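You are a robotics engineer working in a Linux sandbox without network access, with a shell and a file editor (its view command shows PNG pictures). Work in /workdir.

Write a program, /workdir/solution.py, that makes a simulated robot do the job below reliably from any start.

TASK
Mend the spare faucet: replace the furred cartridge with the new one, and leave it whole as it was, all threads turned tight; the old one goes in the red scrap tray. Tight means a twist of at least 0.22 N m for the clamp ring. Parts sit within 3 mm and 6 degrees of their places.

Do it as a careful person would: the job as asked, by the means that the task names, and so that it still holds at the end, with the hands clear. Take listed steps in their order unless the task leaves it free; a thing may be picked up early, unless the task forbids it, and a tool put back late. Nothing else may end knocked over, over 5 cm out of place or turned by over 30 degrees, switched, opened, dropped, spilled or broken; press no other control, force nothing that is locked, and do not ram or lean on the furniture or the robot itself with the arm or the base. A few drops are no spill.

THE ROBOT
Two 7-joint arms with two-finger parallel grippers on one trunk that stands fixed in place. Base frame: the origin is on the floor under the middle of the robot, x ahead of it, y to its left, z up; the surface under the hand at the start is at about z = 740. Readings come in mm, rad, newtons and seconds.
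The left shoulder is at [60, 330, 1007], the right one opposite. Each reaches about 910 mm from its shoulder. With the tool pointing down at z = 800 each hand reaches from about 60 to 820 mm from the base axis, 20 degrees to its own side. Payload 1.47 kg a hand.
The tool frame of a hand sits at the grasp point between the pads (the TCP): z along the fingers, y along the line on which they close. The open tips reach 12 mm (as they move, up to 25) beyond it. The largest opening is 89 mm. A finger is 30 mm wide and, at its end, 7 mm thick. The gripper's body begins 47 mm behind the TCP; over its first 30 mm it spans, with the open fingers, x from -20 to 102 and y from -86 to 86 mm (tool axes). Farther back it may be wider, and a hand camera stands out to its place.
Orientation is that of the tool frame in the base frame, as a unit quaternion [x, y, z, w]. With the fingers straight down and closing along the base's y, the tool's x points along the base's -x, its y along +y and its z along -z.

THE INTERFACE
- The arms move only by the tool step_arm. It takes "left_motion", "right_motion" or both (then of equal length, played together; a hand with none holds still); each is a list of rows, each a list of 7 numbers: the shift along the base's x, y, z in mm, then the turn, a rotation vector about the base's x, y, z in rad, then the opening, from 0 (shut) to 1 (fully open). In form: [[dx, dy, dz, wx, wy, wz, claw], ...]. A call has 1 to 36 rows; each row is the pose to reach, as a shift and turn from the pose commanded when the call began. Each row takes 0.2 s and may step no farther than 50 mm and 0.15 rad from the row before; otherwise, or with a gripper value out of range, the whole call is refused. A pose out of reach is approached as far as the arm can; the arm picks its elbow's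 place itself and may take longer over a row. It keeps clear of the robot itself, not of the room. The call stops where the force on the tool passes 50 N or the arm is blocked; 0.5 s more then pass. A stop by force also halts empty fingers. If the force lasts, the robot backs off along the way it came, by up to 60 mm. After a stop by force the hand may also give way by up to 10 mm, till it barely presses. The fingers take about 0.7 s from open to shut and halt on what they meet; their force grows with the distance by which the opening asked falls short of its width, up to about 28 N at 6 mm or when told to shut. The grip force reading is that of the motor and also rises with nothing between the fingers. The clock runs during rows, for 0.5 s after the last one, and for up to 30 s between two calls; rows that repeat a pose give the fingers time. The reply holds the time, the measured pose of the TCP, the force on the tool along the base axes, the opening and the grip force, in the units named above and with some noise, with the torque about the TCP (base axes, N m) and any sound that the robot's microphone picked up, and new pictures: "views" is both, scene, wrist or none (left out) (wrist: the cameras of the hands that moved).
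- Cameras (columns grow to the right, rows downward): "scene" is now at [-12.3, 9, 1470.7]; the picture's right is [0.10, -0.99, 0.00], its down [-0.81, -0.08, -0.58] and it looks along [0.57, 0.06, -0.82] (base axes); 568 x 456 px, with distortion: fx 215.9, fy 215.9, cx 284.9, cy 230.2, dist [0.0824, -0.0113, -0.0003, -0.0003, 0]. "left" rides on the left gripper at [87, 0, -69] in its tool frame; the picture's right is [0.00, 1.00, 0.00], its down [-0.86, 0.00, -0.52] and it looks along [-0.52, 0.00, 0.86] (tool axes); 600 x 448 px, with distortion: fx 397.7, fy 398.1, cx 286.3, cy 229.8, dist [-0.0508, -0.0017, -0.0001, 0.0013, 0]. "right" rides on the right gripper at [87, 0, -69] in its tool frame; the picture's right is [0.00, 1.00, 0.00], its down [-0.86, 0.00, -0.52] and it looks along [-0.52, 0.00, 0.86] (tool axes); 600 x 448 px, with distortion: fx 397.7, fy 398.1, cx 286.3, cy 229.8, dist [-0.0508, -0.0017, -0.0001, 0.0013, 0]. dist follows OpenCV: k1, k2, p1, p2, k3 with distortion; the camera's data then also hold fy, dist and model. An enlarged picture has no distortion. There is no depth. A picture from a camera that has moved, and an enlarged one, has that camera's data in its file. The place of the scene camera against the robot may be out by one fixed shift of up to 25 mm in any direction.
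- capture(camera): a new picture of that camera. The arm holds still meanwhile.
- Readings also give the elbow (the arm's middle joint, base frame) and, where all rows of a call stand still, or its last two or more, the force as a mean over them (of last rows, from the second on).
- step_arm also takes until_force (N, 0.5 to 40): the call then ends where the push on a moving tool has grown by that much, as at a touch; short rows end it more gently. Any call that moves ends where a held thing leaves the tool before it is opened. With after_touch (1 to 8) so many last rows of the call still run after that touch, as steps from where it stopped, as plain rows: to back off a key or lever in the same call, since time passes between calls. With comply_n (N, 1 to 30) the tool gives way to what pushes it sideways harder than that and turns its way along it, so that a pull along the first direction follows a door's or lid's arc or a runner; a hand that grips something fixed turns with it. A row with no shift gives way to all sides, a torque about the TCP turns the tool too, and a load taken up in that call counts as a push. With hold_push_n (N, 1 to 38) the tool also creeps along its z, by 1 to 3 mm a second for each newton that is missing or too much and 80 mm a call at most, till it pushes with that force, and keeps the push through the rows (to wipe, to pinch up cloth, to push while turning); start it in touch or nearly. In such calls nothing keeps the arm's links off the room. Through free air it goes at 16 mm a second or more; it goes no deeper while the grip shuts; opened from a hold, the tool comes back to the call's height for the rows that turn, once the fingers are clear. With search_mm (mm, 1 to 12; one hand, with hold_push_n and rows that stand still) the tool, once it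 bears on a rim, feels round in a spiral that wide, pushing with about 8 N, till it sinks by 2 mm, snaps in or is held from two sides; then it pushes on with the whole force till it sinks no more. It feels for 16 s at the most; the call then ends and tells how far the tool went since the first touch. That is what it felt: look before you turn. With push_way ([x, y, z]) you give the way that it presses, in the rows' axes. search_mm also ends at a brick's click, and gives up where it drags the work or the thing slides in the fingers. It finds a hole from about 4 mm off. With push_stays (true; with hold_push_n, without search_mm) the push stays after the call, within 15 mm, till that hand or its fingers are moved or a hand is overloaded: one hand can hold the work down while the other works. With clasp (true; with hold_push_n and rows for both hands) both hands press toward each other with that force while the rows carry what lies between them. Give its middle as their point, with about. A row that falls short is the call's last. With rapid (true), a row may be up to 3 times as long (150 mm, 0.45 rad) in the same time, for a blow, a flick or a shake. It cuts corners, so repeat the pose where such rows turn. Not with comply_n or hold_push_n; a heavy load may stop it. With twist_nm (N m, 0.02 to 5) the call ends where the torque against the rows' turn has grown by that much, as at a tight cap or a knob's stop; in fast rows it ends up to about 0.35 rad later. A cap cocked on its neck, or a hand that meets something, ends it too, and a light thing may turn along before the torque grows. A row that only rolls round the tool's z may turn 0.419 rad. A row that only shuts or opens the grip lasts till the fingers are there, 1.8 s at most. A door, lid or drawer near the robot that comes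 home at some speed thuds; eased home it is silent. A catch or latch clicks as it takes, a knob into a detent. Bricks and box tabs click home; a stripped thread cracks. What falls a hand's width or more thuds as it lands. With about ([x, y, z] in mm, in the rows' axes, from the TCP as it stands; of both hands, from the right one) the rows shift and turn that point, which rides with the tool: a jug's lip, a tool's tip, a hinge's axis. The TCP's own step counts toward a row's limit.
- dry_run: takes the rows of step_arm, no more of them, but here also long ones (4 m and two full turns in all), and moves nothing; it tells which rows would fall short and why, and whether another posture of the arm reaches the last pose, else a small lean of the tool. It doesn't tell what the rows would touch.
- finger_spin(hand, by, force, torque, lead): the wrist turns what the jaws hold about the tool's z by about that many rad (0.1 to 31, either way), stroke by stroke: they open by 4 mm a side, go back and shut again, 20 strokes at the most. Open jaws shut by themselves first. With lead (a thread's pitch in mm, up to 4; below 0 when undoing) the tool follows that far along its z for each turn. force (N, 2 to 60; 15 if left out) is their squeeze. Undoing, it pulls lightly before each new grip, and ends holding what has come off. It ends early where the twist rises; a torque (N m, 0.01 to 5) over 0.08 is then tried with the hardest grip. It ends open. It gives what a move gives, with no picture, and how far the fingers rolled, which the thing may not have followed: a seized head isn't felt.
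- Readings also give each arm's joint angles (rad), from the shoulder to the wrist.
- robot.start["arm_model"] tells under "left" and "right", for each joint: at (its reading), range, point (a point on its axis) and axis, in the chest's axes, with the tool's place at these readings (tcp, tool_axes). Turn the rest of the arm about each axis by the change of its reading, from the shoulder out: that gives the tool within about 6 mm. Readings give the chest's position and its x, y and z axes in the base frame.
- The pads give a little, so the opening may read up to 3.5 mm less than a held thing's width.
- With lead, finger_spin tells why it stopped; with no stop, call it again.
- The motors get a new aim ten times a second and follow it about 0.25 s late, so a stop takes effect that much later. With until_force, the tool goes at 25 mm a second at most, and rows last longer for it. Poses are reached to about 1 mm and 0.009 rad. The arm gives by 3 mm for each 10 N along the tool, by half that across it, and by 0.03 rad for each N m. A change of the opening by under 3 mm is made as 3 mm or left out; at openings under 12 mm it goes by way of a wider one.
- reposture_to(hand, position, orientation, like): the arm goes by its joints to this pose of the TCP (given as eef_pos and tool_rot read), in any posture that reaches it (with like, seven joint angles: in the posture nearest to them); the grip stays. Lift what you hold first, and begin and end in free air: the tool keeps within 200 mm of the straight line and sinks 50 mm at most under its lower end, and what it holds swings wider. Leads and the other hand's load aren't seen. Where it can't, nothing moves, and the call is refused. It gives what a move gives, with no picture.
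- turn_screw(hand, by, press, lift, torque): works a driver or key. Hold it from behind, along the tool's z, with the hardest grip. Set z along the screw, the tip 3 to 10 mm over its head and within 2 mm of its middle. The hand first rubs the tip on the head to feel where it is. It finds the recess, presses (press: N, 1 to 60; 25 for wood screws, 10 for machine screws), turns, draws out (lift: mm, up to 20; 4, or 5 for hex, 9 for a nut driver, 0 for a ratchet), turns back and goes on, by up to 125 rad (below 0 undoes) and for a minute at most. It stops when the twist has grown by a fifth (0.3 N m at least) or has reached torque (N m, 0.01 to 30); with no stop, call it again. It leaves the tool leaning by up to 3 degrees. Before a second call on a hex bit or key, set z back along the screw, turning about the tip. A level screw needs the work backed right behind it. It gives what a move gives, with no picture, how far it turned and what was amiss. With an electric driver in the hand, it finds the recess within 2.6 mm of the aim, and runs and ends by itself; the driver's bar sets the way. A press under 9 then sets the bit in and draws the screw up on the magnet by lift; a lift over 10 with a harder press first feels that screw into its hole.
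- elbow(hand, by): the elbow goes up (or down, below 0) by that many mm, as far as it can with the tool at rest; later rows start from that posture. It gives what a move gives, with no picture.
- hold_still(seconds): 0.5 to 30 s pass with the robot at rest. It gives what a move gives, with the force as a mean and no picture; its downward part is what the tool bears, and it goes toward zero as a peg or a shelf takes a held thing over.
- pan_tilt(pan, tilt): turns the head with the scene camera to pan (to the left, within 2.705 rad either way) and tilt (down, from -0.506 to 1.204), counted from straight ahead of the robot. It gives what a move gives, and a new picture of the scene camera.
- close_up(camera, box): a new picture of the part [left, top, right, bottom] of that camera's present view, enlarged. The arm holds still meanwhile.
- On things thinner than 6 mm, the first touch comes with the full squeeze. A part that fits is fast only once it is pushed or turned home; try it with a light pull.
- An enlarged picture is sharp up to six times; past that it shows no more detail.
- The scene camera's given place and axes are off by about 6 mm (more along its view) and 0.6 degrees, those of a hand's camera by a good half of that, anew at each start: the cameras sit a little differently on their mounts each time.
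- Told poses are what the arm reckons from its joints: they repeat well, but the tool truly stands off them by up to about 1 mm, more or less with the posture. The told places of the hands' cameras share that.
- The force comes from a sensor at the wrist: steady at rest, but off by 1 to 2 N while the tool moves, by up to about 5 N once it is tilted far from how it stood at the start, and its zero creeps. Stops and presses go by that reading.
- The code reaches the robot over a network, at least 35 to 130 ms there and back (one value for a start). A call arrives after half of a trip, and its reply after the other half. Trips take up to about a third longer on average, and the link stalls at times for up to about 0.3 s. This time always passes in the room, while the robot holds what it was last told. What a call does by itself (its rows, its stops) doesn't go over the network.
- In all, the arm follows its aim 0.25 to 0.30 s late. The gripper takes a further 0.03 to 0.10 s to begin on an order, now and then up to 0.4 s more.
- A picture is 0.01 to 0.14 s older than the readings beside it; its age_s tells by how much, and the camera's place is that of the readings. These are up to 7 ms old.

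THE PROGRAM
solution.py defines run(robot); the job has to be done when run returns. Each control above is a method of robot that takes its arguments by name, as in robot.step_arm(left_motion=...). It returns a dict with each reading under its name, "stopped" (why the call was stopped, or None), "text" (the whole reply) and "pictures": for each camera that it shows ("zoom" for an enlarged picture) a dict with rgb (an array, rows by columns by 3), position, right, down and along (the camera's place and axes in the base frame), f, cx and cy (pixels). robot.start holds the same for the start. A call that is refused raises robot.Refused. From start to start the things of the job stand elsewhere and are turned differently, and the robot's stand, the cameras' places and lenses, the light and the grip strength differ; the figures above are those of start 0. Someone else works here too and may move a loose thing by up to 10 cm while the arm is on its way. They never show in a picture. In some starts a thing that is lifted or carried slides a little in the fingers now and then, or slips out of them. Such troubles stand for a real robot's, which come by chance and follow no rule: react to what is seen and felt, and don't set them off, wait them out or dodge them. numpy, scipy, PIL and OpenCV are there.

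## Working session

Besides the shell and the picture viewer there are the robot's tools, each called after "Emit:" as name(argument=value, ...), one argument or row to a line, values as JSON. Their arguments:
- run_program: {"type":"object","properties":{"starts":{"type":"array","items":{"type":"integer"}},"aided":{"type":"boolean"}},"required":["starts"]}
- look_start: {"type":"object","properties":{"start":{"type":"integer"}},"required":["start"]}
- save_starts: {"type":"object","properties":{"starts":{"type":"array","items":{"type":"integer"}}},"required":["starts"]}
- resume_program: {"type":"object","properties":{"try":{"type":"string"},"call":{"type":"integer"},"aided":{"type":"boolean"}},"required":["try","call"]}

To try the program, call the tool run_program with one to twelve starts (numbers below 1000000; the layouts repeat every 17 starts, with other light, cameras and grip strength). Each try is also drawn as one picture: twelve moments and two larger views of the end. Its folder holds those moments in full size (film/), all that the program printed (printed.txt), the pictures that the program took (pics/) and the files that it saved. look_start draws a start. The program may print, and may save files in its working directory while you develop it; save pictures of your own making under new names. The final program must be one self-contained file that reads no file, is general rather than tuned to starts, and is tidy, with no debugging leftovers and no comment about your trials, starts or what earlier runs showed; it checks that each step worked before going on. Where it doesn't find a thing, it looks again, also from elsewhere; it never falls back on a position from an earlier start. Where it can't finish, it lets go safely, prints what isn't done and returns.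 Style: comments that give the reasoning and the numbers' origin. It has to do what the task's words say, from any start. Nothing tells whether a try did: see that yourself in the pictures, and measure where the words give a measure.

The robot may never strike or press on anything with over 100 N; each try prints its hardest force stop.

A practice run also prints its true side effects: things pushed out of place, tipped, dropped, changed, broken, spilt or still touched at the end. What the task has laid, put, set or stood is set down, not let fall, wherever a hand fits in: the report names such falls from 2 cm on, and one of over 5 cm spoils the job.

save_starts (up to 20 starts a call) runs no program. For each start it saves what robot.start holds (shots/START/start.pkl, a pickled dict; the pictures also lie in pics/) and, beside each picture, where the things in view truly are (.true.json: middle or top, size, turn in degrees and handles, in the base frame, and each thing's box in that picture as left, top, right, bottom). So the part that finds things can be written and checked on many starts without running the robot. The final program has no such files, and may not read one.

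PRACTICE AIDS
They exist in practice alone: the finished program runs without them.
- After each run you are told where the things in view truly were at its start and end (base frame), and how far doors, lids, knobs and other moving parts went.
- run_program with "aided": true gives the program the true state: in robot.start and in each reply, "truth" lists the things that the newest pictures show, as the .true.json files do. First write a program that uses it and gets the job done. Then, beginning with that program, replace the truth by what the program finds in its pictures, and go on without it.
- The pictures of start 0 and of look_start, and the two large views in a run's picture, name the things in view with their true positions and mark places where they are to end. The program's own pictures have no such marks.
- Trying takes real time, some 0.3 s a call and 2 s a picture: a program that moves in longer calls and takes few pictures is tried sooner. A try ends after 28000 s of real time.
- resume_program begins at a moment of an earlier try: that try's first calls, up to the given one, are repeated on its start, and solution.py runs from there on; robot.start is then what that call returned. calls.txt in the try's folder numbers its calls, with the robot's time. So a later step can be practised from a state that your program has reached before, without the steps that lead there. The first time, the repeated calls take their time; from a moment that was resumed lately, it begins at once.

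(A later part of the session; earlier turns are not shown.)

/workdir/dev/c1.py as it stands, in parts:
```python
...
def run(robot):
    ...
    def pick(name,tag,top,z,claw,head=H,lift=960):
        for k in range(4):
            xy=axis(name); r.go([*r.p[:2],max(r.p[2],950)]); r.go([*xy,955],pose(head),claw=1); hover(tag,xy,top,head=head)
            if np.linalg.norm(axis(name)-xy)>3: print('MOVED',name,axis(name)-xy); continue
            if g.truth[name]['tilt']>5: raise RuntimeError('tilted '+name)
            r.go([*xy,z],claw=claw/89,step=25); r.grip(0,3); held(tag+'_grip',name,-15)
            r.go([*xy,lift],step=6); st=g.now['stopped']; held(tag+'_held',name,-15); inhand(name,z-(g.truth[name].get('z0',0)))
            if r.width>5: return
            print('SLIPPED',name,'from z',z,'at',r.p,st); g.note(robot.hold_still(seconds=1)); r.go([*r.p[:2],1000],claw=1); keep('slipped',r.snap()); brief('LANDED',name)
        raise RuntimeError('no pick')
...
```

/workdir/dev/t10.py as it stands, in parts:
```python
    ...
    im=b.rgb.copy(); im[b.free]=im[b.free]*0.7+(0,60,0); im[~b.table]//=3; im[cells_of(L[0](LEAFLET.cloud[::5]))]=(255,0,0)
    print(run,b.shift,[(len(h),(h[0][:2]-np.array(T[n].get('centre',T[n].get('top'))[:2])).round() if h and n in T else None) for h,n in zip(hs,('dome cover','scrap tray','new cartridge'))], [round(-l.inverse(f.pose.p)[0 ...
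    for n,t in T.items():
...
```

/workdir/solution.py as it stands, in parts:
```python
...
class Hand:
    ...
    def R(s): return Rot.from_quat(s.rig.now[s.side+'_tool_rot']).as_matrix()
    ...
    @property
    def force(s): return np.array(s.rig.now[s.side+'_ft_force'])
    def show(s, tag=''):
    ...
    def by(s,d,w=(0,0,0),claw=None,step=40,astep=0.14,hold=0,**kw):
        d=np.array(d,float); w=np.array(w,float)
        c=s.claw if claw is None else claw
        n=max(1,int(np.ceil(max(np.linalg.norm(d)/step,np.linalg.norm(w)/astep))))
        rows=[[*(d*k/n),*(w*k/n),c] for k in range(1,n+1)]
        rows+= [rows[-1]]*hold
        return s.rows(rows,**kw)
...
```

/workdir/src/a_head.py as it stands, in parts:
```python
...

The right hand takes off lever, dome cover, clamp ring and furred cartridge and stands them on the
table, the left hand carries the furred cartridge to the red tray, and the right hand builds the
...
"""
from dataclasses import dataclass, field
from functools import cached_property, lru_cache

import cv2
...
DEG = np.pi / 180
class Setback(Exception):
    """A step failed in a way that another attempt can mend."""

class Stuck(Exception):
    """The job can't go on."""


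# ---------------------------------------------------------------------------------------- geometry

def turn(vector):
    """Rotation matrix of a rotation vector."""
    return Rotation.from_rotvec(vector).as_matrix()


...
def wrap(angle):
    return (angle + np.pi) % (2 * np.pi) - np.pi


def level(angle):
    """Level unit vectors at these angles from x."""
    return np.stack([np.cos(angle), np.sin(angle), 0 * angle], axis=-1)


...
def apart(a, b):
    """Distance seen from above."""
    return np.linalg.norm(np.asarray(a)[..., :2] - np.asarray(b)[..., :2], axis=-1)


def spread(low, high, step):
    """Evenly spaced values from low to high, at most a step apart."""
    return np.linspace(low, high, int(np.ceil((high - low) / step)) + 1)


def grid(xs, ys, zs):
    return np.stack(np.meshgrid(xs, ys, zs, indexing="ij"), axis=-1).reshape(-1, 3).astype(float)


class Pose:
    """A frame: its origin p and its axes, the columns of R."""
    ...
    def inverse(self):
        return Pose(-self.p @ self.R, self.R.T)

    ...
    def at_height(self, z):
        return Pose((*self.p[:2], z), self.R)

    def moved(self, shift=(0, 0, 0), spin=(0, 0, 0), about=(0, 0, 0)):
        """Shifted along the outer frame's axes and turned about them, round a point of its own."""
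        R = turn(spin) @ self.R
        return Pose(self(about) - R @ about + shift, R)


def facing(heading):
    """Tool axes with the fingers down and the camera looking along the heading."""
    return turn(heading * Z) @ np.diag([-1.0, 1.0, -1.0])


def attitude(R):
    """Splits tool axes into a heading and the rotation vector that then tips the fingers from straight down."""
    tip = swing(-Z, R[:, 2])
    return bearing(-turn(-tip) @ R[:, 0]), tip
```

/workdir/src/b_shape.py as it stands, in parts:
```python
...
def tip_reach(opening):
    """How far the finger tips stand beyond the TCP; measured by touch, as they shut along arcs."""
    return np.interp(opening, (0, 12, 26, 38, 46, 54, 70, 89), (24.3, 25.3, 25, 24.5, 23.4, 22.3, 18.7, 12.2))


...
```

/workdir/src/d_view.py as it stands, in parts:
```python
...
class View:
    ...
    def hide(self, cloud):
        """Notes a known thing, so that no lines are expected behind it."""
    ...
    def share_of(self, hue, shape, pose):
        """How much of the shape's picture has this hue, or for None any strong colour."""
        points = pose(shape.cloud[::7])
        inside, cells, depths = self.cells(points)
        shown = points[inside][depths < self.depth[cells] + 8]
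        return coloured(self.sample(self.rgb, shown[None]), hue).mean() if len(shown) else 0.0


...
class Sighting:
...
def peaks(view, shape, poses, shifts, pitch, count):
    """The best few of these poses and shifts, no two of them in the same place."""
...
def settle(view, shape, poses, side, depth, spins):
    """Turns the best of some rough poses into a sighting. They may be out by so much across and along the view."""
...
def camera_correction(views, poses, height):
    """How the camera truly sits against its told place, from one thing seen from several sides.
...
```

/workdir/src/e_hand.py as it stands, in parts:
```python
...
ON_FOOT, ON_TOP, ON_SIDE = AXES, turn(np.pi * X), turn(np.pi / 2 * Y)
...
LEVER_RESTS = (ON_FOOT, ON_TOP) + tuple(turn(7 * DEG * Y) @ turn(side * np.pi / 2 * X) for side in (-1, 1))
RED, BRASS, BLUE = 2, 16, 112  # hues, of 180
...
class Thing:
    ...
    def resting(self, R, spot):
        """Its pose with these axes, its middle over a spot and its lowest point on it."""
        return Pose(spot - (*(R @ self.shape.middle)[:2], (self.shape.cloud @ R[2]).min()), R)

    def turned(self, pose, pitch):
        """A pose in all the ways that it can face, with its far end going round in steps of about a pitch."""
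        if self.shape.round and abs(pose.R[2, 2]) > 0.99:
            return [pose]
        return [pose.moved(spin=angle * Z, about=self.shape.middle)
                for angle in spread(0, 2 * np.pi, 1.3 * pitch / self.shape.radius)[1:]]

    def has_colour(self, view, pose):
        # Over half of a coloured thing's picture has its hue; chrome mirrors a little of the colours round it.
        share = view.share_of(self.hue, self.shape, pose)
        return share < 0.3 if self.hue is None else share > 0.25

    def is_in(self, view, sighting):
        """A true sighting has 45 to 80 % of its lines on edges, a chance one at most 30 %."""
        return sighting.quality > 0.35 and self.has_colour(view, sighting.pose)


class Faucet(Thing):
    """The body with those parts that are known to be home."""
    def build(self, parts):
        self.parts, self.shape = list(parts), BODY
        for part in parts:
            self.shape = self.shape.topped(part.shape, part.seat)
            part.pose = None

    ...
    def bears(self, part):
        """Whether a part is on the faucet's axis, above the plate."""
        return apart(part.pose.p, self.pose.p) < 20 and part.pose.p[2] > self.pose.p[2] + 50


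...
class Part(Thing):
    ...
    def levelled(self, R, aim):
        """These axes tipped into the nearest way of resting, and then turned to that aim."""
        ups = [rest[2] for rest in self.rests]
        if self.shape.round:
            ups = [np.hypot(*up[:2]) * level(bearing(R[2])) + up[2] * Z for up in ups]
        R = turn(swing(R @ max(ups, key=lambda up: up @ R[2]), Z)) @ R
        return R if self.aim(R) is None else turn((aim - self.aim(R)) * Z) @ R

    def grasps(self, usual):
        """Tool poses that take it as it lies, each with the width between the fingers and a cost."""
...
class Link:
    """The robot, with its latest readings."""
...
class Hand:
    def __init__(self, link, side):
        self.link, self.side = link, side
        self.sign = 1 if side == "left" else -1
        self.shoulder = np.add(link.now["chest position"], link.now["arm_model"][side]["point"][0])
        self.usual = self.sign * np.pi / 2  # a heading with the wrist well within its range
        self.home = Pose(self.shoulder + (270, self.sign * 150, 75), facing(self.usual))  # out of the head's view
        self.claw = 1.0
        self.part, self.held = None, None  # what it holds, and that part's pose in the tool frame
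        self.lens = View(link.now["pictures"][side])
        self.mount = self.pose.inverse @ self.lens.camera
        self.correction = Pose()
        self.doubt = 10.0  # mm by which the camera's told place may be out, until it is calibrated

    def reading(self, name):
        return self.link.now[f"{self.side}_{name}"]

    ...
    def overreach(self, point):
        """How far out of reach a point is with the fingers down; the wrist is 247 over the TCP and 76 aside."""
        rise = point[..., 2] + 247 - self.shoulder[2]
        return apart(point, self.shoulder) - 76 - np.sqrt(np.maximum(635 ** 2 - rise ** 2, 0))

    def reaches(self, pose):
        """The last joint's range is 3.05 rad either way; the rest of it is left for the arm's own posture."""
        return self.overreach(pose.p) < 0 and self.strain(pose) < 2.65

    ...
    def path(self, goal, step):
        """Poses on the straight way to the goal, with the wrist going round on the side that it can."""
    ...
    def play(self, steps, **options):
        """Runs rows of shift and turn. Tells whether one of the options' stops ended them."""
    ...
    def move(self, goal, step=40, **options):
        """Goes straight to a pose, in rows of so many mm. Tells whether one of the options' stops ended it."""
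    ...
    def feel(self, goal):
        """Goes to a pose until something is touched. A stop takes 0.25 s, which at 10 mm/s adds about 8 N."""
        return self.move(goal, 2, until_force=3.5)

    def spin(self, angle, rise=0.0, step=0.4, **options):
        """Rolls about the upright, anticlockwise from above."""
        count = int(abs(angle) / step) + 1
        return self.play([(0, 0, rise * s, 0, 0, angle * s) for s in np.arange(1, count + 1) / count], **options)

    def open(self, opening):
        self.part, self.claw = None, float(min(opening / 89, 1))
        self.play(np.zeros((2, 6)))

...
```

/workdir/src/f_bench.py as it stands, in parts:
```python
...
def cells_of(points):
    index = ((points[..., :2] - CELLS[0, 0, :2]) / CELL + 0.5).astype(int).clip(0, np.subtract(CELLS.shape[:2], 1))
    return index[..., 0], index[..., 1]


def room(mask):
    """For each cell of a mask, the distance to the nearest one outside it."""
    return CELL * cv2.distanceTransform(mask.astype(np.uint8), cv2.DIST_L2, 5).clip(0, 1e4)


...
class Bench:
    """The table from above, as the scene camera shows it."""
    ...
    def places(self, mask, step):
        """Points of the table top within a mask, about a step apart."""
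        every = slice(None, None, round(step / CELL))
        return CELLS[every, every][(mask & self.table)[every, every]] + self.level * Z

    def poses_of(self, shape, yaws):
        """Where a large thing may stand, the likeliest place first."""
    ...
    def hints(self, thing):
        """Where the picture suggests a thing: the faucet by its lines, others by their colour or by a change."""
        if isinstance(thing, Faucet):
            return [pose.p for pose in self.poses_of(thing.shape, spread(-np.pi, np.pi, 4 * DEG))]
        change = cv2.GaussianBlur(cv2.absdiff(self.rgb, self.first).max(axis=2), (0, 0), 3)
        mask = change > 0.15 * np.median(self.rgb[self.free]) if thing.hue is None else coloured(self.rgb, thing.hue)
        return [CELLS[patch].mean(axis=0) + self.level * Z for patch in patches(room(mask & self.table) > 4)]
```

View /workdir/dev/m.png

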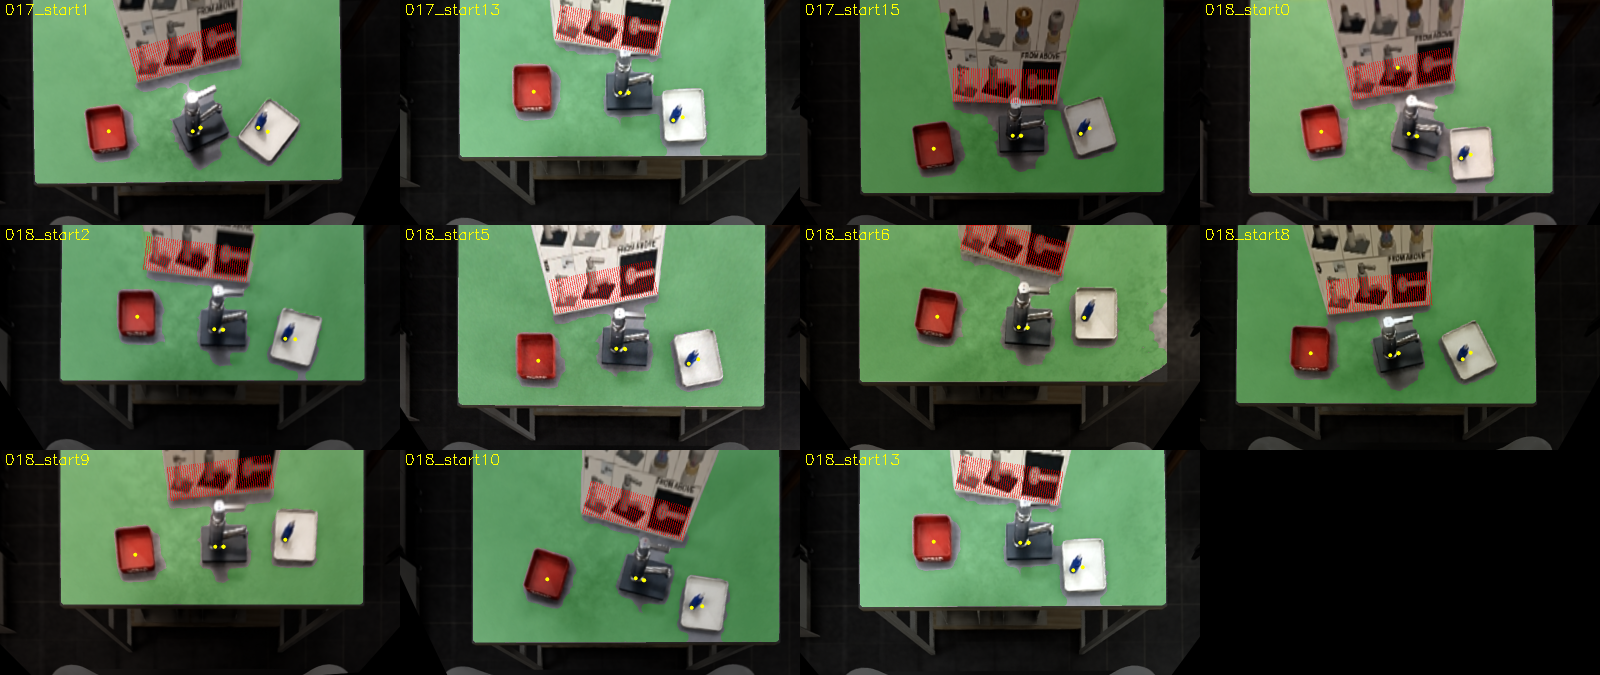

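```bash
cd /workdir; cat > src/g_work.py <<'EOF'


# ---------------------------------------------------------------------------------------- handling

CLEAR = 20    # mm kept round and under a travelling hand and its part
SPARE = 22    # by which the fingers open wider than a part
LIFTED = 205  # height of the TCP over the table at which an empty hand clears the whole faucet


def headroom(cloud, pose, relief):
    points = pose(cloud)
    return (points[:, 2] - relief[cells_of(points)]).min()


class Handler:
    """Finds, takes, carries and sets down things on the table round the faucet."""

    def __init__(self, robot):
        self.link = Link(robot)
        self.left, self.right = self.hands = Hand(self.link, "left"), Hand(self.link, "right")
        self.bench = Bench(self.link)
        self.faucet = Faucet("faucet", BODY)
        self.leaflet = Thing("leaflet", LEAFLET)
        self.things = [self.faucet, self.leaflet]
        self.setbacks = 0  # in the present step
        self.random = np.random.default_rng(0)

    def whim(self, count=None):
        """A random cost, so that after a setback the same choice isn't made again."""
        return self.random.uniform(0, 40 * self.setbacks, count)

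    def other(self, hand):
        return self.right if hand is self.left else self.left

    # ---- moving

    def relief(self, margin, without=None, clutter=0):
        """Heights of the known things, grown by a margin; other things on the table count as so high."""
        heights = np.where(self.bench.free, 0, clutter).astype(np.float32) + np.float32(self.bench.level)
        for thing in self.things:
            if thing.pose and thing is not without:
                points = thing.pose(thing.shape.cloud)
                np.maximum.at(heights, cells_of(points), points[:, 2])
        return cv2.dilate(heights, cv2.getStructuringElement(cv2.MORPH_ELLIPSE, (2 * (margin // CELL) + 1,) * 2))

    def travel(self, hand, goal):
        """Up, across and down to a pose, or to as low over it as is clear. Parts are carried low."""
        idle = self.other(hand)
        if goal is not hand.home and apart(idle.pose.p, idle.home.p) > 20:
            self.travel(idle, idle.home)
        relief, cloud = self.relief(CLEAR, clutter=30), hand.cloud(hand.opening)  # the trays are at most 30 high
        if hand.part:
            cloud = np.vstack([cloud, hand.held(hand.part.shape.cloud)])

        def lowest(pose):
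            return pose.p[2] + CLEAR - headroom(cloud, pose, relief)

        start = hand.pose
        cruise = max(map(lowest, [start] + hand.path(goal, 15)))
        if not hand.part and apart(start.p, goal.p) > 60:  # the faucet may not stand where it was seen
            cruise = max(cruise, self.bench.level + LIFTED)
        over, end = (goal.at_height(max(goal.p[2], z)) for z in (cruise, lowest(goal)))
        if start.p[2] < cruise - 2:
            hand.move(start.at_height(cruise), 10 if hand.part else 25)
        hand.move(over, 22 if hand.part else 40)
        if end.p[2] < over.p[2] - 2:
            if not hand.part:
                hand.move(end, 25)
            elif hand.move(end, 5, until_force=5):
                raise Setback(f"something is in the way under the {hand.part.name}")

    def hover(self, hand, point):
        """Brings an open hand, or one with a part, as near to a point as it reaches, to look from there."""
        if not hand.part and hand.claw < 1:
            self.travel(hand, hand.pose)
            hand.open(89)
        inward = (hand.shoulder - point.p) * (1, 1, 0) / apart(hand.shoulder, point.p)
        self.travel(hand, point.moved(max(hand.overreach(point.p) + 5, 0) * inward))

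    def view_table(self, anchor=None):
        for hand in self.hands:
            self.travel(hand, hand.home)
        self.chart(anchor)

    def chart(self, anchor=None):
        self.bench.look(anchor)
        poses = self.bench.poses_of(LEAFLET, spread(-40, 40, 2.5) * DEG)  # it faces the reader
        self.leaflet.pose = poses[0] if poses else None

    # ---- finding

    def look(self, hand, thing, point, radius):
        """A picture for finding a thing in, with all else that is known to be there noted."""
        view = hand.look(point, radius)
        for other in self.things:
            pose = hand.pose @ hand.held if other is hand.part else other.pose
            if pose and other is not thing:
                view.hide(pose(other.shape.cloud))
        return view

    def nearer(self, hand, point):
        """This hand, unless it can't reach down to a point and the other is free to do better."""
        other = self.other(hand)
        low = np.r_[point[:2], self.bench.level + 100]
        return other if not hand.part and hand.overreach(low) > max(other.overreach(low), 0) else hand

    def confirm(self, thing, hand):
        """Measures a thing from close by. Tells whether it is at rest about where it was expected."""
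        hand = self.nearer(hand, thing.pose.p)
        focus, radius = thing.focus
        top = thing.pose(thing.shape.cloud)[:, 2].max()
        # The camera stands behind the TCP and looks forward: from 35 mm farther on it sees under a held part.
        point = np.r_[thing.pose(focus)[:2], top + max(60, 0.85 * radius)] + 35 * bool(hand.part) * level(hand.usual)
        self.hover(hand, Pose(point, facing(hand.usual)))
        for _ in range(4):  # until it is seen twice in the same place
            before, thing.spot = thing.pose, thing.pose(thing.shape.middle)
            view = self.look(hand, thing, before(focus), radius + hand.doubt)
            sighting = settle(view, thing.shape, [before], 8 + hand.doubt, 6 + hand.doubt, thing.spins)
            if not thing.is_in(view, sighting):
                break
            thing.pose = sighting.pose
            if np.linalg.norm(thing.pose(focus) - before(focus)) < 3:
                return True
        thing.pose = None
        return False

    def guesses(self, view, thing, spot):
        """Rough poses of a thing within 130 mm of a spot: the best for each way of resting, and on the faucet."""
        pitch = max(4, thing.shape.radius / 18)
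        shifts = grid(spread(-130, 130, pitch), spread(-130, 130, pitch), [0])
        shifts = shifts[apart(shifts, (0, 0)) < 130]
        for rest in thing.rests:
            yield from peaks(view, thing.shape, thing.turned(thing.resting(rest, spot), pitch), shifts, pitch, 3)
        if isinstance(thing, Part) and apart(spot, self.faucet.pose.p) < 130:
            heights = spread(thing.seat, self.faucet.shape.cloud[:, 2].max() + 4, 4)
            shifts = grid(spread(-9, 9, 3), spread(-9, 9, 3), heights)
            yield from peaks(view, thing.shape, thing.turned(self.faucet.pose, 3), shifts, 3, 2)

    def search(self, thing, hand, spot, heading):
        """Looks round a spot from above, and then at the likeliest places there enlarged."""
        hand = self.nearer(hand, spot)
        spot = np.r_[spot[:2], self.bench.level]
        # From this height the middle of the picture lies 75 mm ahead of the TCP, and the fingers hide its far corners.
        height = LIFTED + 80 * isinstance(thing, Faucet)
        self.hover(hand, Pose(spot + height * Z - 25 * level(hand.usual + heading), facing(hand.usual + heading)))
        shape, wide = thing.shape, self.look(hand, thing, spot, 300)
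        rough = [settle(wide, shape, [pose], 4, 14, thing.spins)
                 for pose in self.guesses(wide, thing, spot) if thing.has_colour(wide, pose)]
        rough = [sighting.pose for sighting in sorted(rough, key=lambda s: -s.weight) if sighting.weight > 0]
        for _ in range(3):
            if not rough:
                break
            place = rough[0](shape.middle)
            view = self.look(hand, thing, place, shape.radius + 25)
            best = max((settle(view, shape, thing.tipped(pose), 4, 12, thing.spins)
                        for pose in rough if apart(pose(shape.middle), place) < 30), key=lambda s: s.weight)
            if thing.is_in(view, best):
                thing.pose = best.pose
                return True
            rough = [pose for pose in rough if apart(pose(shape.middle), place) >= 30]
        return False

    def lookouts(self, thing):
        """Spots and headings to search at: where it was, where the scene camera points, then all the table."""
        if thing.spot is not None:
            yield from ((thing.spot, heading) for heading in (0, np.pi))
            if not any(hand.part for hand in self.hands):
                self.view_table()
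        for spot in self.bench.hints(thing)[:4]:
            if not any(other.pose and apart(other.pose.p, spot) < 30 for other in self.things):
                yield spot, 0
        spots = self.bench.places(np.min([hand.overreach(CELLS + self.bench.level * Z) for hand in self.hands], 0) < 0, 150)
        last = spots.mean(axis=0) if thing.spot is None else thing.spot
        for spot in sorted(spots, key=lambda spot: apart(spot, last)):
            yield spot, np.pi * (self.setbacks % 2)

    def find(self, thing, hand):
        """Makes sure where a thing is, with this hand if it reaches."""
        if thing.pose and self.confirm(thing, hand):
            return
        if isinstance(thing, Part):  # it may have fallen on the faucet, or have been moved with it
            self.find(self.faucet, self.right)
        for spot, heading in self.lookouts(thing):
            if self.search(thing, hand, spot, heading) and self.confirm(thing, hand):
                return
        raise Setback(f"the {thing.name} is nowhere to be seen")

    def measure(self, hand):
        """Finds how the part sits in the fingers, where it may have slid and tipped. Tells whether it was seen."""
        part, tool = hand.part, hand.pose
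        pose = tool @ hand.held
        view = self.look(hand, part, pose(part.shape.middle), part.shape.radius + 20)
        pads = hand.held.inverse(15 * Z)
        poses = [pose.moved(spin=tool.R @ (0, tip, roll), about=pads) for tip in spread(-24, 24, 4) * DEG
                 for roll in ([0] if part.shape.round else spread(-9, 9, 3) * DEG)]
        shifts = grid(spread(-12, 12, 2), (-1, 1), spread(-6, 22, 2)) @ tool.R.T
        sightings = [settle(view, part.shape, [guess], 2, 3, AXES) for guess in peaks(view, part.shape, poses, shifts, 2, 2)]
        best = max(sightings, key=lambda s: s.weight, default=Sighting(pose))
        if part.is_in(view, best):
            hand.held = tool.inverse @ best.pose
        return part.is_in(view, best)

    # ---- taking and setting down

    def grip(self, hand, part):
        """Shuts the fingers on a part that has just been found, by the best grasp that there is room for."""
        relief, choices = self.relief(3, without=part), []
        for pose, width, cost in part.grasps(hand.usual):
            for spare in (SPARE, SPARE / 2) if hand.reaches(pose) else ():
                lack = max(1 - headroom(hand.cloud(width, width + spare), pose, relief), 0)
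                if lack < 5:
                    choices.append((cost + 15 * lack - 4 * spare + self.whim(), pose.moved(lack * Z), width, spare))
        if not choices:
            raise Setback(f"there is no room for the fingers at the {part.name}")
        _, pose, width, hand.spare = min(choices, key=lambda choice: choice[0])
        self.travel(hand, pose)
        hand.open(width + hand.spare)
        if hand.feel(pose) and hand.pose.p[2] > pose.p[2] + 3:
            raise Setback(f"the fingers met something on the way to the {part.name}")
        hand.grip(width)

    def lift(self, hand, part):
        """Lifts a gripped part straight up; the snaps let go at about 10 N."""
        hand.part, hand.held = part, hand.pose.inverse @ part.pose
        pose, part.pose = part.pose, None
        if hand.move(hand.pose.moved(20 * Z), 4, until_force=25):
            hand.part, part.pose = None, pose
            raise Setback(f"the {part.name} doesn't come up")

    def free_spot(self, hand, R):
        """Where to park the held part with these axes: near the faucet, far from the edge, with room to take it."""
        bench, relief = self.bench, self.relief(CELL) - self.bench.level
        spots = bench.places(bench.free, 10)
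        foot = hand.part.resting(R, np.zeros(3))(hand.part.shape.cloud[::50])
        gap = room(bench.free & (relief < 1))[cells_of(spots[:, None] + foot)].min(axis=1)
        # Open fingers take up 35 mm beside a part; from 50 mm up, the hand sweeps 125 mm round it.
        lack = np.maximum(45 - gap, 0) + np.maximum(135 - room(relief < 50)[cells_of(spots)], 0)
        lack += sum(np.maximum(each.overreach(spots + 150 * Z) + 10, 0) for each in self.hands)
        costs = 4 * lack + np.maximum(170 - room(bench.table)[cells_of(spots)], 0) + self.whim(len(spots))
        return spots[np.argmin(costs + 0.4 * apart(spots, self.faucet.spot))]

    def axes_to_rest(self, hand, aim):
        return hand.part.levelled(facing(hand.usual) @ hand.held.R, aim)

    def bring(self, hand, place):
        """Carries the part over place(), the pose it is to have, and measures it there.

        Returns the tool's pose for that place, and whether the part was seen in the fingers.
        """
        self.travel(hand, place() @ hand.held.inverse)
        seen = self.measure(hand)
        goal = place() @ hand.held.inverse
        self.travel(hand, goal)
        return goal, seen

    def release(self, hand):
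        part = hand.part
        part.pose = hand.pose @ hand.held
        hand.open(hand.opening + hand.spare)
        hand.move(hand.pose.moved(30 * Z), 10)

    def set_down(self, hand, spot=None):
        """Sets the part down on a spot, or on a free one, turned so that the right hand can take it again."""
        part, aim = hand.part, self.right.usual
        spot = self.free_spot(hand, self.axes_to_rest(hand, aim)) if spot is None else spot
        goal, seen = self.bring(hand, lambda: part.resting(self.axes_to_rest(hand, aim), spot))
        if not hand.feel(goal.moved(-8 * Z)) or hand.pose.p[2] > goal.p[2] + (5 if seen else 25):
            raise Setback(f"the {part.name} didn't touch down where it should")
        self.release(hand)

    def hand_over(self):
        """Passes the right hand's part to the left, which takes it as if it stood upright, if there is a way."""
        giver, taker, part = self.right, self.left, self.right.part
        self.travel(giver, giver.pose)
        self.measure(giver)
        meeting = (450, 40, self.bench.level + 285)  # both arms reach it with the fingers level, over all else
        around = cKDTree(giver.held.inverse(giver.cloud(giver.opening, giver.opening + SPARE)))
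        plans = []
        for heading in spread(0, 2 * np.pi, 15 * DEG) if part.shape.round else (0, np.pi):
            grasp = part.grasp(heading)
            gap = around.query(grasp(taker.cloud(part.width, part.width + SPARE)))[0].min()
            for roll in spread(0, 2 * np.pi, 15 * DEG):
                lying = Pose(meeting, turn(-np.pi / 2 * X) @ facing(roll) @ grasp.R.T)
                offer = lying @ giver.held.inverse
                strain = max(giver.strain(offer), taker.strain(lying @ grasp))
                if gap > 3 and strain < 2.8 and offer.R[:, 2] @ (0, 1, -1) > 0.85:  # it points left or down
                    plans.append((max(strain, 2) - 0.05 * min(gap, 10) + self.whim() / 200, offer, grasp))
        if not plans:
            return False
        _, offer, grasp = min(plans, key=lambda plan: plan[0])
        self.travel(giver, offer)
        self.measure(giver)
        goal = giver.pose @ giver.held @ grasp
        taker.spare = SPARE
        taker.open(part.width + SPARE)
        taker.move(goal @ Pose(-70 * Z), 30)
        if taker.feel(goal):
            raise Setback(f"the left hand met something on the way to the {part.name}")
        taker.grip(part.width)
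        held = taker.pose.inverse @ giver.pose @ giver.held
        giver.open(giver.opening + SPARE)
        taker.part, taker.held = part, held
        giver.back_off()
        return True

    def regroup(self):
        """After a setback: frees the hands, parks what they hold, and looks at the table afresh."""
        for hand in sorted(self.hands, key=lambda hand: bool(hand.part)):
            if not hand.part and hand.claw == 0:
                hand.open(hand.opening + SPARE / 2)
            if apart(hand.pose.p, hand.home.p) > 20:
                hand.back_off()
            if hand.part:
                self.set_down(hand)
        for hand in self.hands:
            self.travel(hand, hand.home)
EOF
cat > src/h_job.py <<'EOF'


# ----------------------------------------------------------------------------------------- the job

class Repair(Handler):
    def __init__(self, robot):
        super().__init__(robot)
        # Seats and resting heights were measured by touch. The cartridge is held by its neck, over the bore's rim.
        cartridge = dict(shape=CARTRIDGE, rests=(ON_FOOT, ON_SIDE), width=25, tips=38, handle=(0, 0, 17), seat=66)
        any_way = (ON_FOOT, ON_TOP, ON_SIDE)
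        self.old = Part("furred cartridge", hue=BRASS, **cartridge)
        self.new = Part("new cartridge", hue=BLUE, **cartridge)
        self.ring = Part("clamp ring", RING, BRASS, any_way, width=47, handle=(0, 0, 8), seat=90, proud=4, pitch=1.5)
        self.dome = Part("dome cover", DOME, None, any_way, width=54, handle=(0, 0, 10), seat=88, proud=1.5, press=31)
        self.lever = Part("lever", LEVER, None, LEVER_RESTS, width=38, handle=(56, 0, 21), seat=124, proud=1, press=0)
        self.tray = Thing("scrap tray", TRAY, RED)
        self.things += [self.old, self.new, self.ring, self.dome, self.lever, self.tray]
        self.faucet.build([self.old, self.ring, self.dome, self.lever])

    def steps(self):
        parts = (self.lever, self.dome, self.ring)
        return ([("find the faucet", self.survey),
                 ("find the new cartridge", partial(self.find, self.new, self.right))]
                + [(f"take off the {part.name}", partial(self.take_off, part)) for part in (*parts, self.old)]
                + [("put the furred cartridge in the scrap tray", self.scrap)]
                + [(f"fit the {part.name}", partial(self.mount, part)) for part in (self.new, *parts[::-1])]
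                + [("see that the furred cartridge is still in the tray", self.scrap),
                   ("take the hands away", self.regroup)])

    def insist(self, step):
        """Every step begins by looking at how things stand, so after a setback it can simply be begun again."""
        for self.setbacks in range(7):
            try:
                if self.setbacks:
                    self.link("hold_still", seconds=2)  # what has fallen comes to rest
                    self.regroup()
                step()
                return True
            except Setback as setback:
                print("Setback:", setback)
        return False

    def let_go(self):
        """Leaves the hands empty and clear; if no place is found for a part, it is set down where it is."""
        if not self.insist(self.regroup):
            for hand in self.hands:
                with suppress(Setback):
                    if hand.part:
                        hand.feel(hand.pose.at_height(self.bench.level))
                    hand.open(hand.opening + SPARE)
                    hand.back_off()

    # ---- getting to know the place

    def survey(self):
        for hand in self.hands:  # the hands start high over everything
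            hand.move(hand.home)
        self.chart()
        self.find(self.faucet, self.right)
        self.touch_table()
        self.calibrate_right()
        self.find(self.faucet, self.right)
        self.calibrate_left()
        self.view_table(anchor=self.faucet)

    def touch_table(self):
        hand, bench = self.right, self.bench
        spots = bench.places(bench.free, 10)
        gaps = np.minimum(room(bench.free), room(self.relief(CELL) < bench.level + 50) - 70)[cells_of(spots)]
        spot = spots[np.argmax(np.minimum(gaps, 80) - np.maximum(hand.overreach(spots) + 50, 0)
                               - 0.05 * apart(spots, self.faucet.spot) + self.whim(len(spots)))]
        goal = Pose(spot + tip_reach(0) * Z, facing(hand.usual))
        self.travel(hand, goal.moved(30 * Z))
        hand.open(0)
        if not hand.feel(goal.moved(-25 * Z)):
            raise Setback("the table isn't where it was expected")
        # The arm gives by 0.3 mm for each newton.
        bench.level = hand.pose.p[2] - tip_reach(0) + 0.3 * hand.reading("ft_force")[2]
        self.faucet.pose = self.faucet.pose.at_height(bench.level)

    def sight_lever(self, hand, pose):
        """The lever on the faucet, as an uncalibrated camera sees it from this pose of the hand."""
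        self.hover(hand, pose)
        lever = self.faucet.pose.moved(self.lever.seat * Z)
        view = hand.look(lever(LEVER.middle), 65)
        sighting = settle(view, LEVER, [lever], 2 * hand.doubt, hand.doubt + 4, Z)
        if not self.lever.is_in(view, sighting):
            raise Setback("the lever isn't on the faucet where it was seen")
        return view, sighting.pose

    def calibrate_right(self):
        """Views from opposite sides show the camera's shift, views from near and far its turn."""
        hand, top = self.right, self.faucet.pose(self.faucet.shape.cloud[:, 2].max() * Z)
        views = [(0, (0, 0, 60)), (0, (50, 20, 150)), (np.pi, (-40, 25, 150)), (np.pi, (0, 0, 60))]
        seen = [self.sight_lever(hand, Pose(top + shift, facing(hand.usual + about))) for about, shift in views]
        correction, misfit = camera_correction(*zip(*seen), self.bench.level + self.lever.seat)
        if misfit > 0.7:  # three times the usual
            raise Setback("the views of the lever don't agree")
        hand.correction, hand.doubt = correction, 0

    def calibrate_left(self):
        """The left hand needs less precision; one look at the lever, whose place is now known, will do."""
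        hand, lever = self.left, self.faucet.pose((self.lever.seat * Z))
        view, seen = self.sight_lever(hand, Pose(lever + (-20, 90, 100), facing(-hand.usual)))
        hand.correction, hand.doubt = hand.correction.moved((lever - seen.p) @ view.told.R), 0

    # ---- taking apart

    def regrip(self, ring, centre, wrist):
        """Takes the ring afresh, about its axis, with the last joint at this angle."""
        hand = self.right
        hand.open(ring.width + 17)
        hand.spin(hand.wrist - wrist)
        hand.move(Pose(centre, facing(hand.heading)))
        hand.grip(ring.width)

    def unscrew(self, ring):
        """Turns the gripped ring in strokes over the wrist's range until a light pull lifts it."""
        hand, centre, rise = self.right, self.right.pose.p, ring.pitch * 4.9 / (2 * np.pi)
        for _ in range(7):  # the thread has about three turns, which take four strokes
            self.regrip(ring, centre, 2.4)
            if hand.spin(4.9, rise, 0.3, twist_nm=0.9):
                raise Setback("the clamp ring doesn't turn")
            centre = centre + rise * Z
            if not hand.move(hand.pose.moved(8 * Z), 1, until_force=5):
                ring.pose = Pose(hand.pose.p - ring.grasp().p, ring.pose.R)
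                return
        raise Setback("the clamp ring doesn't come off")

    def take(self, hand, part):
        """Takes up a part that has just been found."""
        self.grip(hand, part)
        if part.pitch and self.faucet.bears(part) and part.pose.p[2] < self.faucet.pose.p[2] + part.seat + part.proud + 2:
            self.unscrew(part)
        self.lift(hand, part)

    def take_off(self, part):
        if part in self.faucet.parts:
            self.find(self.faucet, self.right)
            self.faucet.build(self.faucet.parts[:-1])
            part.pose = self.faucet.pose.moved(part.seat * Z)
        self.find(part, self.right)
        if self.faucet.bears(part):  # else it has slipped off, and is taken from where it lies when it is needed
            self.take(self.right, part)
            self.set_down(self.right)

    def fetch(self, hand, part, suits):
        """Ends with the part in this hand in a way that suits; each round that doesn't leaves it better placed."""
        for _ in range(5):
            self.find(part, hand)
            holder = self.nearer(hand, part.pose(part.shape.middle))
            self.take(holder, part)
            if holder is hand and suits():
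                return
            if holder is hand and (hand.pose @ hand.held).tilt > np.pi / 4 and self.hand_over():
                holder = self.left
            self.set_down(holder)
        raise Setback(f"no good hold was found on the {part.name}")

    def scrapped(self):
        """Looks whether the furred cartridge is in the tray, clear of its walls' tops."""
        self.find(self.tray, self.left)
        self.find(self.old, self.left)
        x, y, z = self.tray.pose.inverse(self.old.pose(CARTRIDGE.cloud)).T
        return abs(x.mean()) < 60 and abs(y.mean()) < 70 and z.min() < 10

    def scrap(self):
        if not self.scrapped():
            self.fetch(self.left, self.old, lambda: True)
            self.set_down(self.left, self.tray.pose(4 * Z))
            if not self.scrapped():
                raise Setback("the furred cartridge isn't in the tray")

    # ---- building up

    def holds_well(self):
        """Whether the right hand has its part about in the grasp by which it is mounted."""
        hand = self.right
        grasp = hand.held.inverse
        straight = hand.part.shape.round or abs(attitude(grasp.R)[0]) < 20 * DEG
        return straight and grasp.R[2, 2] < -np.cos(12 * DEG) and apart(grasp(15 * Z), (0, 0)) < 8

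    def insert(self, part):
        """Lowers the held part onto its seat and lets go of it."""
        hand, faucet = self.right, self.faucet
        self.travel(hand, hand.pose)
        self.find(faucet, hand)
        seat = faucet.pose((part.seat + part.proud) * Z)
        goal, seen = self.bring(hand, lambda: Pose(seat, self.axes_to_rest(hand, faucet.pose.yaw)))
        if not seen or not self.holds_well():
            raise Setback(f"the {part.name} has shifted in the fingers")
        self.link.snapped = False
        hand.feel(goal.moved(-4 * Z))
        if hand.pose.p[2] > goal.p[2] + 2:  # it has caught on a rim: the clearances are 0.5 to 1.5 mm
            hand.play(np.zeros((3, 6)), hold_push_n=8, search_mm=3, push_way=[0, 0, -1])
        if hand.pose.p[2] > goal.p[2] + 3:
            raise Setback(f"the {part.name} doesn't go down to its seat")
        part.pose = hand.pose @ hand.held
        hand.open(part.width + SPARE)

    def tighten(self, ring):
        """Screws the ring down until the twist rises, then by small steps to well over the 0.22 N m asked for."""
        hand = self.right
        centre = self.faucet.pose((ring.seat + ring.proud) * Z) + ring.grasp().p
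        drop = ring.pitch * 4.4 / (2 * np.pi)
        for stroke in range(9):
            self.regrip(ring, centre - min(stroke * drop, ring.proud - 1) * Z, -2.4)
            if hand.spin(-4.4, -drop - 1, 0.2, twist_nm=0.15):  # 1 mm more presses it into the thread with 3 N
                firm = 0
                for _ in range(12):
                    hand.spin(-0.04)
                    firm += hand.reading("torque")[2] > 0.38  # a reading is good to 0.1, so two are wanted
                    if firm == 2:
                        hand.open(ring.width + 17)
                        return
        raise Setback("the clamp ring doesn't get tight")

    def press(self, part):
        """Presses a part home with the finger tips on its top, as it would slide through a grip."""
        hand = self.right
        top = part.seat + part.proud + part.shape.cloud[:, 2].max()
        goal = Pose(self.faucet.pose((top + tip_reach(part.press)) * Z), facing(hand.heading))
        hand.move(goal.moved(8 * Z), 10)
        hand.open(part.press)
        hand.feel(goal.moved(-5 * Z))
        for force in (26, 32):  # push fits take up to 24 N
            if not self.link.snapped:
                hand.play(np.zeros((10, 6)), hold_push_n=force)
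        if not self.link.snapped:
            raise Setback(f"the {part.name} wasn't heard to snap on")

    def inspect(self, part):
        """Checks a part against its seat, with some margin to the 3 mm and 6 degrees that are allowed."""
        self.find(part, self.right)
        self.find(self.faucet, self.right)
        off = self.faucet.pose.moved(part.seat * Z).inverse @ part.pose
        if np.linalg.norm(off.p) > 2.4 or off.tilt > 5 * DEG or not part.shape.round and abs(off.yaw) > 3.5 * DEG:
            raise Setback(f"the {part.name} doesn't sit right")

    def mount(self, part):
        self.fetch(self.right, part, self.holds_well)
        self.insert(part)
        if part.pitch:
            self.tighten(part)
        if part.press is not None:
            self.press(part)
        part.pose = self.faucet.pose.moved(part.seat * Z)
        self.inspect(part)
        self.faucet.build(self.faucet.parts + [part])


def run(robot):
    repair = Repair(robot)
    steps = repair.steps()
    while steps and repair.insist(steps[0][1]):
        del steps[0]
    if steps:
        repair.let_go()
        print("Not done:", "; ".join(name for name, _ in steps))
EOF
python3 - <<'EOF'
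p='/workdir/src/a_head.py'; s=open(p).read()
s=s.replace("from dataclasses import dataclass, field\nfrom functools import cached_property, lru_cache\n","from contextlib import suppress\nfrom dataclasses import dataclass, field\nfrom functools import cached_property, lru_cache, partial\n")
s=s.replace('''

class Stuck(Exception):
    """The job can't go on."""
''','')
open(p,'w').write(s)
p='/workdir/src/e_hand.py'; s=open(p).read()
s=s.replace('''    def has_colour(self, view, pose):
        # Over''','''    def tipped(self, pose):
        """A pose with those that lean from it by up to 16 degrees, as on the edge of the plate or of a tray."""
        leans = spread(-16, 16, 8) * DEG if len(self.spins) == 3 else [0]
        return [pose.moved(spin=spin, about=self.shape.middle) for spin in grid(leans, leans, [0])]

    def has_colour(self, view, pose):
        # Over''')
s=s.replace('''        self.claw = 1.0
''','''        self.claw, self.spare = 1.0, 0  # the opening asked for, and by how much there is room to open from a grip
''')
s=s.replace('''    def spin(self, angle''','''    def back_off(self):
        self.move(self.pose @ Pose(-60 * Z), 5, until_force=20)

    def spin(self, angle''')
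open(p,'w').write(s)
EOF
cat > dev/harness.py <<'EOF'


# ================================================================== development harness (not in the final file)
import pickle as _pk, time as _tm, traceback as _tb, builtins as _bi
np.set_printoptions(precision=1, suppress=True, linewidth=200)
_log = open('log.txt', 'w'); _T = {}; _D = []; _R = [None]
_N = {'lever': 'faucet lever', 'faucet': 'spare faucet'}
def _p(*a):
    t = _R[0].link.now['time'] if _R[0] else 0
    _log.write(f'[{t:.0f}] ' + ' '.join(str(x) for x in a) + '\n'); _log.flush()
def print(*a):
    _p('***', *a); _bi.print(*a)
_call = Link.__call__
def _lc(self, control, **k):
    r = _call(self, control, **k)
    for t in r.get('truth', []) or []: _T[t['name']] = t
    h = [l for l in r['text'].split('\n') if l.startswith('heard') or 'reach' in l or 'search' in l.lower()]
    if h: _p('   ', control, h)
    if r.get('stopped') and 'until_force' not in k and 'twist_nm' not in k: _p('   STOP', r['stopped'][:150])
    return r
Link.__call__ = _lc
def _err(thing, pose):
    t = _T.get(_N.get(thing.name, thing.name))
    if not t or pose is None: return ''
    if 'centre' not in t: return f"err {pose(4 * Z) - t['top']} yaw {(pose.yaw / DEG - t['yaw'] + 90) % 180 - 90:.1f}"
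    m = np.array([35, 0, 50.]) if thing.name == 'faucet' else thing.shape.middle
    s = f"err {pose(m) - t['centre']} tilt {pose.tilt / DEG:.1f}/{t['tilt']}"
    return s + ('' if thing.shape.round else f" yaw {wrap(pose.yaw - t['yaw'] * DEG) / DEG:.1f}")
_Q = []
_isin = Thing.is_in
def _ii(self, view, s):
    r = _isin(self, view, s); _Q.append(f'{s.quality:.2f}/{s.count}' + ('' if r else f'!c{view.share_of(self.hue, self.shape, s.pose):.2f}')); return r
Thing.is_in = _ii
def _wrap(cls, name, after):
    f = getattr(cls, name)
    def g(self, *a, **k):
        t0 = _tm.process_time(); n = len(_Q)
        r = f(self, *a, **k)
        _p(name, after(self, r, *a, **k), *_Q[n:], f'cpu {_tm.process_time() - t0:.1f}'); del _Q[n:]
        return r
    setattr(cls, name, g)
_wrap(Handler, 'confirm', lambda s, r, th, h: f'{th.name} {r} {th.pose.p if th.pose else ""} {_err(th, th.pose)}')
_wrap(Handler, 'search', lambda s, r, th, h, sp, hd: f'{th.name} at {sp[:2]} {hd:.0f} {r} {_err(th, th.pose)}')
_wrap(Handler, 'measure', lambda s, r, h: f'{h.part.name} {r} tcp-in-part {h.held.inverse.p} lean {180 - h.held.tilt / DEG:.1f} {_err(h.part, h.pose @ h.held)}')
_wrap(Handler, 'grip', lambda s, r, h, p: f'{h.side} {p.name} at {h.pose.p} hd {h.heading / DEG:.0f} lean {180 - h.pose.tilt / DEG:.0f} w {h.opening} spare {h.spare}')
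_wrap(Handler, 'set_down', lambda s, r, h, sp=None: f'{h.side} at {h.pose.p}')
_wrap(Handler, 'hand_over', lambda s, r: f'{r}')
_wrap(Repair, 'touch_table', lambda s, r: f'{s.bench.level:.2f} at {s.right.pose.p} F {s.right.reading("ft_force")}')
_wrap(Repair, 'calibrate_right', lambda s, r: f'{s.right.correction.p}')
_wrap(Repair, 'calibrate_left', lambda s, r: f'{s.left.correction.p}')
_wrap(Repair, 'unscrew', lambda s, r, p: f'{s.right.pose.p}')
_wrap(Repair, 'insert', lambda s, r, p: f'{p.name} off seat {s.faucet.pose.inverse(p.pose.p) - p.seat * Z}')
_wrap(Repair, 'tighten', lambda s, r, p: f'wrist {s.right.wrist}')
_wrap(Repair, 'press', lambda s, r, p: f'{p.name} {s.right.pose.p}')
def _insp(s, r, p):
    o = s.faucet.pose.moved(p.seat * Z).inverse @ p.pose
    return f'{p.name} off {o.p} tilt {o.tilt / DEG:.1f} yaw {o.yaw / DEG:.1f}'
_wrap(Repair, 'inspect', _insp)
_look = Handler.look
def _lk(self, hand, thing, point, radius):
    v = _look(self, hand, thing, point, radius)
    import sys
    _D.append(dict(tag=sys._getframe(1).f_code.co_name, name=thing.name, t=self.link.now['time'], side=hand.side, w=hand.opening,
                   tool=(hand.pose.p, hand.pose.R), corr=(hand.correction.p, hand.correction.R), depth=v.depth.astype(np.float16), point=point,
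                   prior=(lambda p: p and (p.p, p.R))(hand.pose @ hand.held if thing is hand.part else thing.pose), truth=dict(_T),
                   faucet=self.faucet.pose and (self.faucet.pose.p, self.faucet.pose.R), parts=[p.name for p in self.faucet.parts],
                   pic=dict(position=v.told.p, right=v.told.R[:, 0], down=v.told.R[:, 1], along=v.told.R[:, 2], f=v.f[0], fy=v.f[1], cx=v.centre[0], cy=v.centre[1],
                            rgb=cv2.imencode('.png', v.rgb)[1].tobytes())))
    return v
Handler.look = _lk
_init = Repair.__init__
def _ri(self, robot):
    _init(self, robot); _R[0] = self
Repair.__init__ = _ri
_run = run
def run(robot):
    try:
        (globals().get('experiment') or _run)(robot)
    except Exception:
        _p('EXC', _tb.format_exc()); _bi.print('EXC', _tb.format_exc()[-300:])
    _p('END cpu', _tm.process_time())
    _pk.dump(_D, open('data.pkl', 'wb'))
EOF
cat > dev/build.sh <<'EOF'
cd /workdir; if [ "$1" = final ]; then cat src/*.py > solution.py; else cat src/*.py dev/harness.py $@ > solution.py; fi; python3 -c "import ast;ast.parse(open('solution.py').read())"; wc -l solution.py; python3 -m pyflakes solution.py 2>/dev/null | head
EOF
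bash dev/build.sh; python3 -c "
import solution" ; rm -rf __pycache__ log.txt
```

```text
1465 solution.py
```

Emit:
run_program(
  starts=[4],
  aided=true,
)

```text
start 4: the program ran to its end; ended at 927 s after 535 calls; force stops 0; side effects: none; picture: runs/021_start4/film.png
truly, at the start (base frame, mm): spare faucet middle [609.0, -63.0, 790.0], turned -83.0 degrees; new cartridge middle [542.0, -270.0, 783.0], turned -98.0 degrees; dome cover middle [604.0, -28.0, 844.0], turned -83.0 degrees; faucet lever middle [608.0, -61.0, 878.0], turned -83.0 degrees; scrap tray top [583.0, 308.0, 744.0], turned -89.0 degrees; red scrap tray middle [583.0, 308.0, 755.0], turned -89.0 degrees; white parts tray middle [546.0, -311.0, 747.0], turned -98.0 degrees
truly, at the end (base frame, mm): spare faucet middle [608.0, -62.0, 790.0], turned -82.0 degrees; new cartridge middle [603.0, -28.0, 845.0], turned 38.0 degrees; clamp ring middle [603.0, -28.0, 838.0], turned -144.0 degrees; dome cover middle [603.0, -28.0, 844.0], turned -164.0 degrees; faucet lever middle [491.0, 109.0, 754.0], turned -89.0 degrees; furred cartridge middle [583.0, 307.0, 783.0], turned -81.0 degrees; scrap tray top [583.0, 308.0, 744.0], turned -89.0 degrees; white parts tray middle [546.0, -311.0, 747.0], turned -98.0 degrees
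Setback: the new cartridge slipped out of the fingers
Setback: the new cartridge slipped out of the fingers
Setback: the robot refused: row 1 steps farther than a row can; nothing moved
Setback: the right hand was stopped: stopped in row 2 (right hand): the held thing left the tool; the commanded pose is now the measured one
Setback: the right hand was stopped: stopped in row 2 (right hand): the held thing left the tool; the commanded pose is now the measured one
Setback: the right hand was stopped: stopped in row 2 (right hand): the held thing left the tool; the commanded pose is now the measured one
Setback: the right hand was stopped: stopped in row 2 (right hand): the held thing left the tool; the commanded pose is now the measured one
Setback: the right hand was stopped: stopped in row 2 (right hand): the held thing left the tool; the commanded pose is now the measured one
Setback: the right hand was stopped: stopped in row 2 (right hand): the held thing left the tool; the commanded pose is now the measured one
Not done: fit the dome cover; fit the lever; see that the furred cartridge is still in the tray; take the hands away
```

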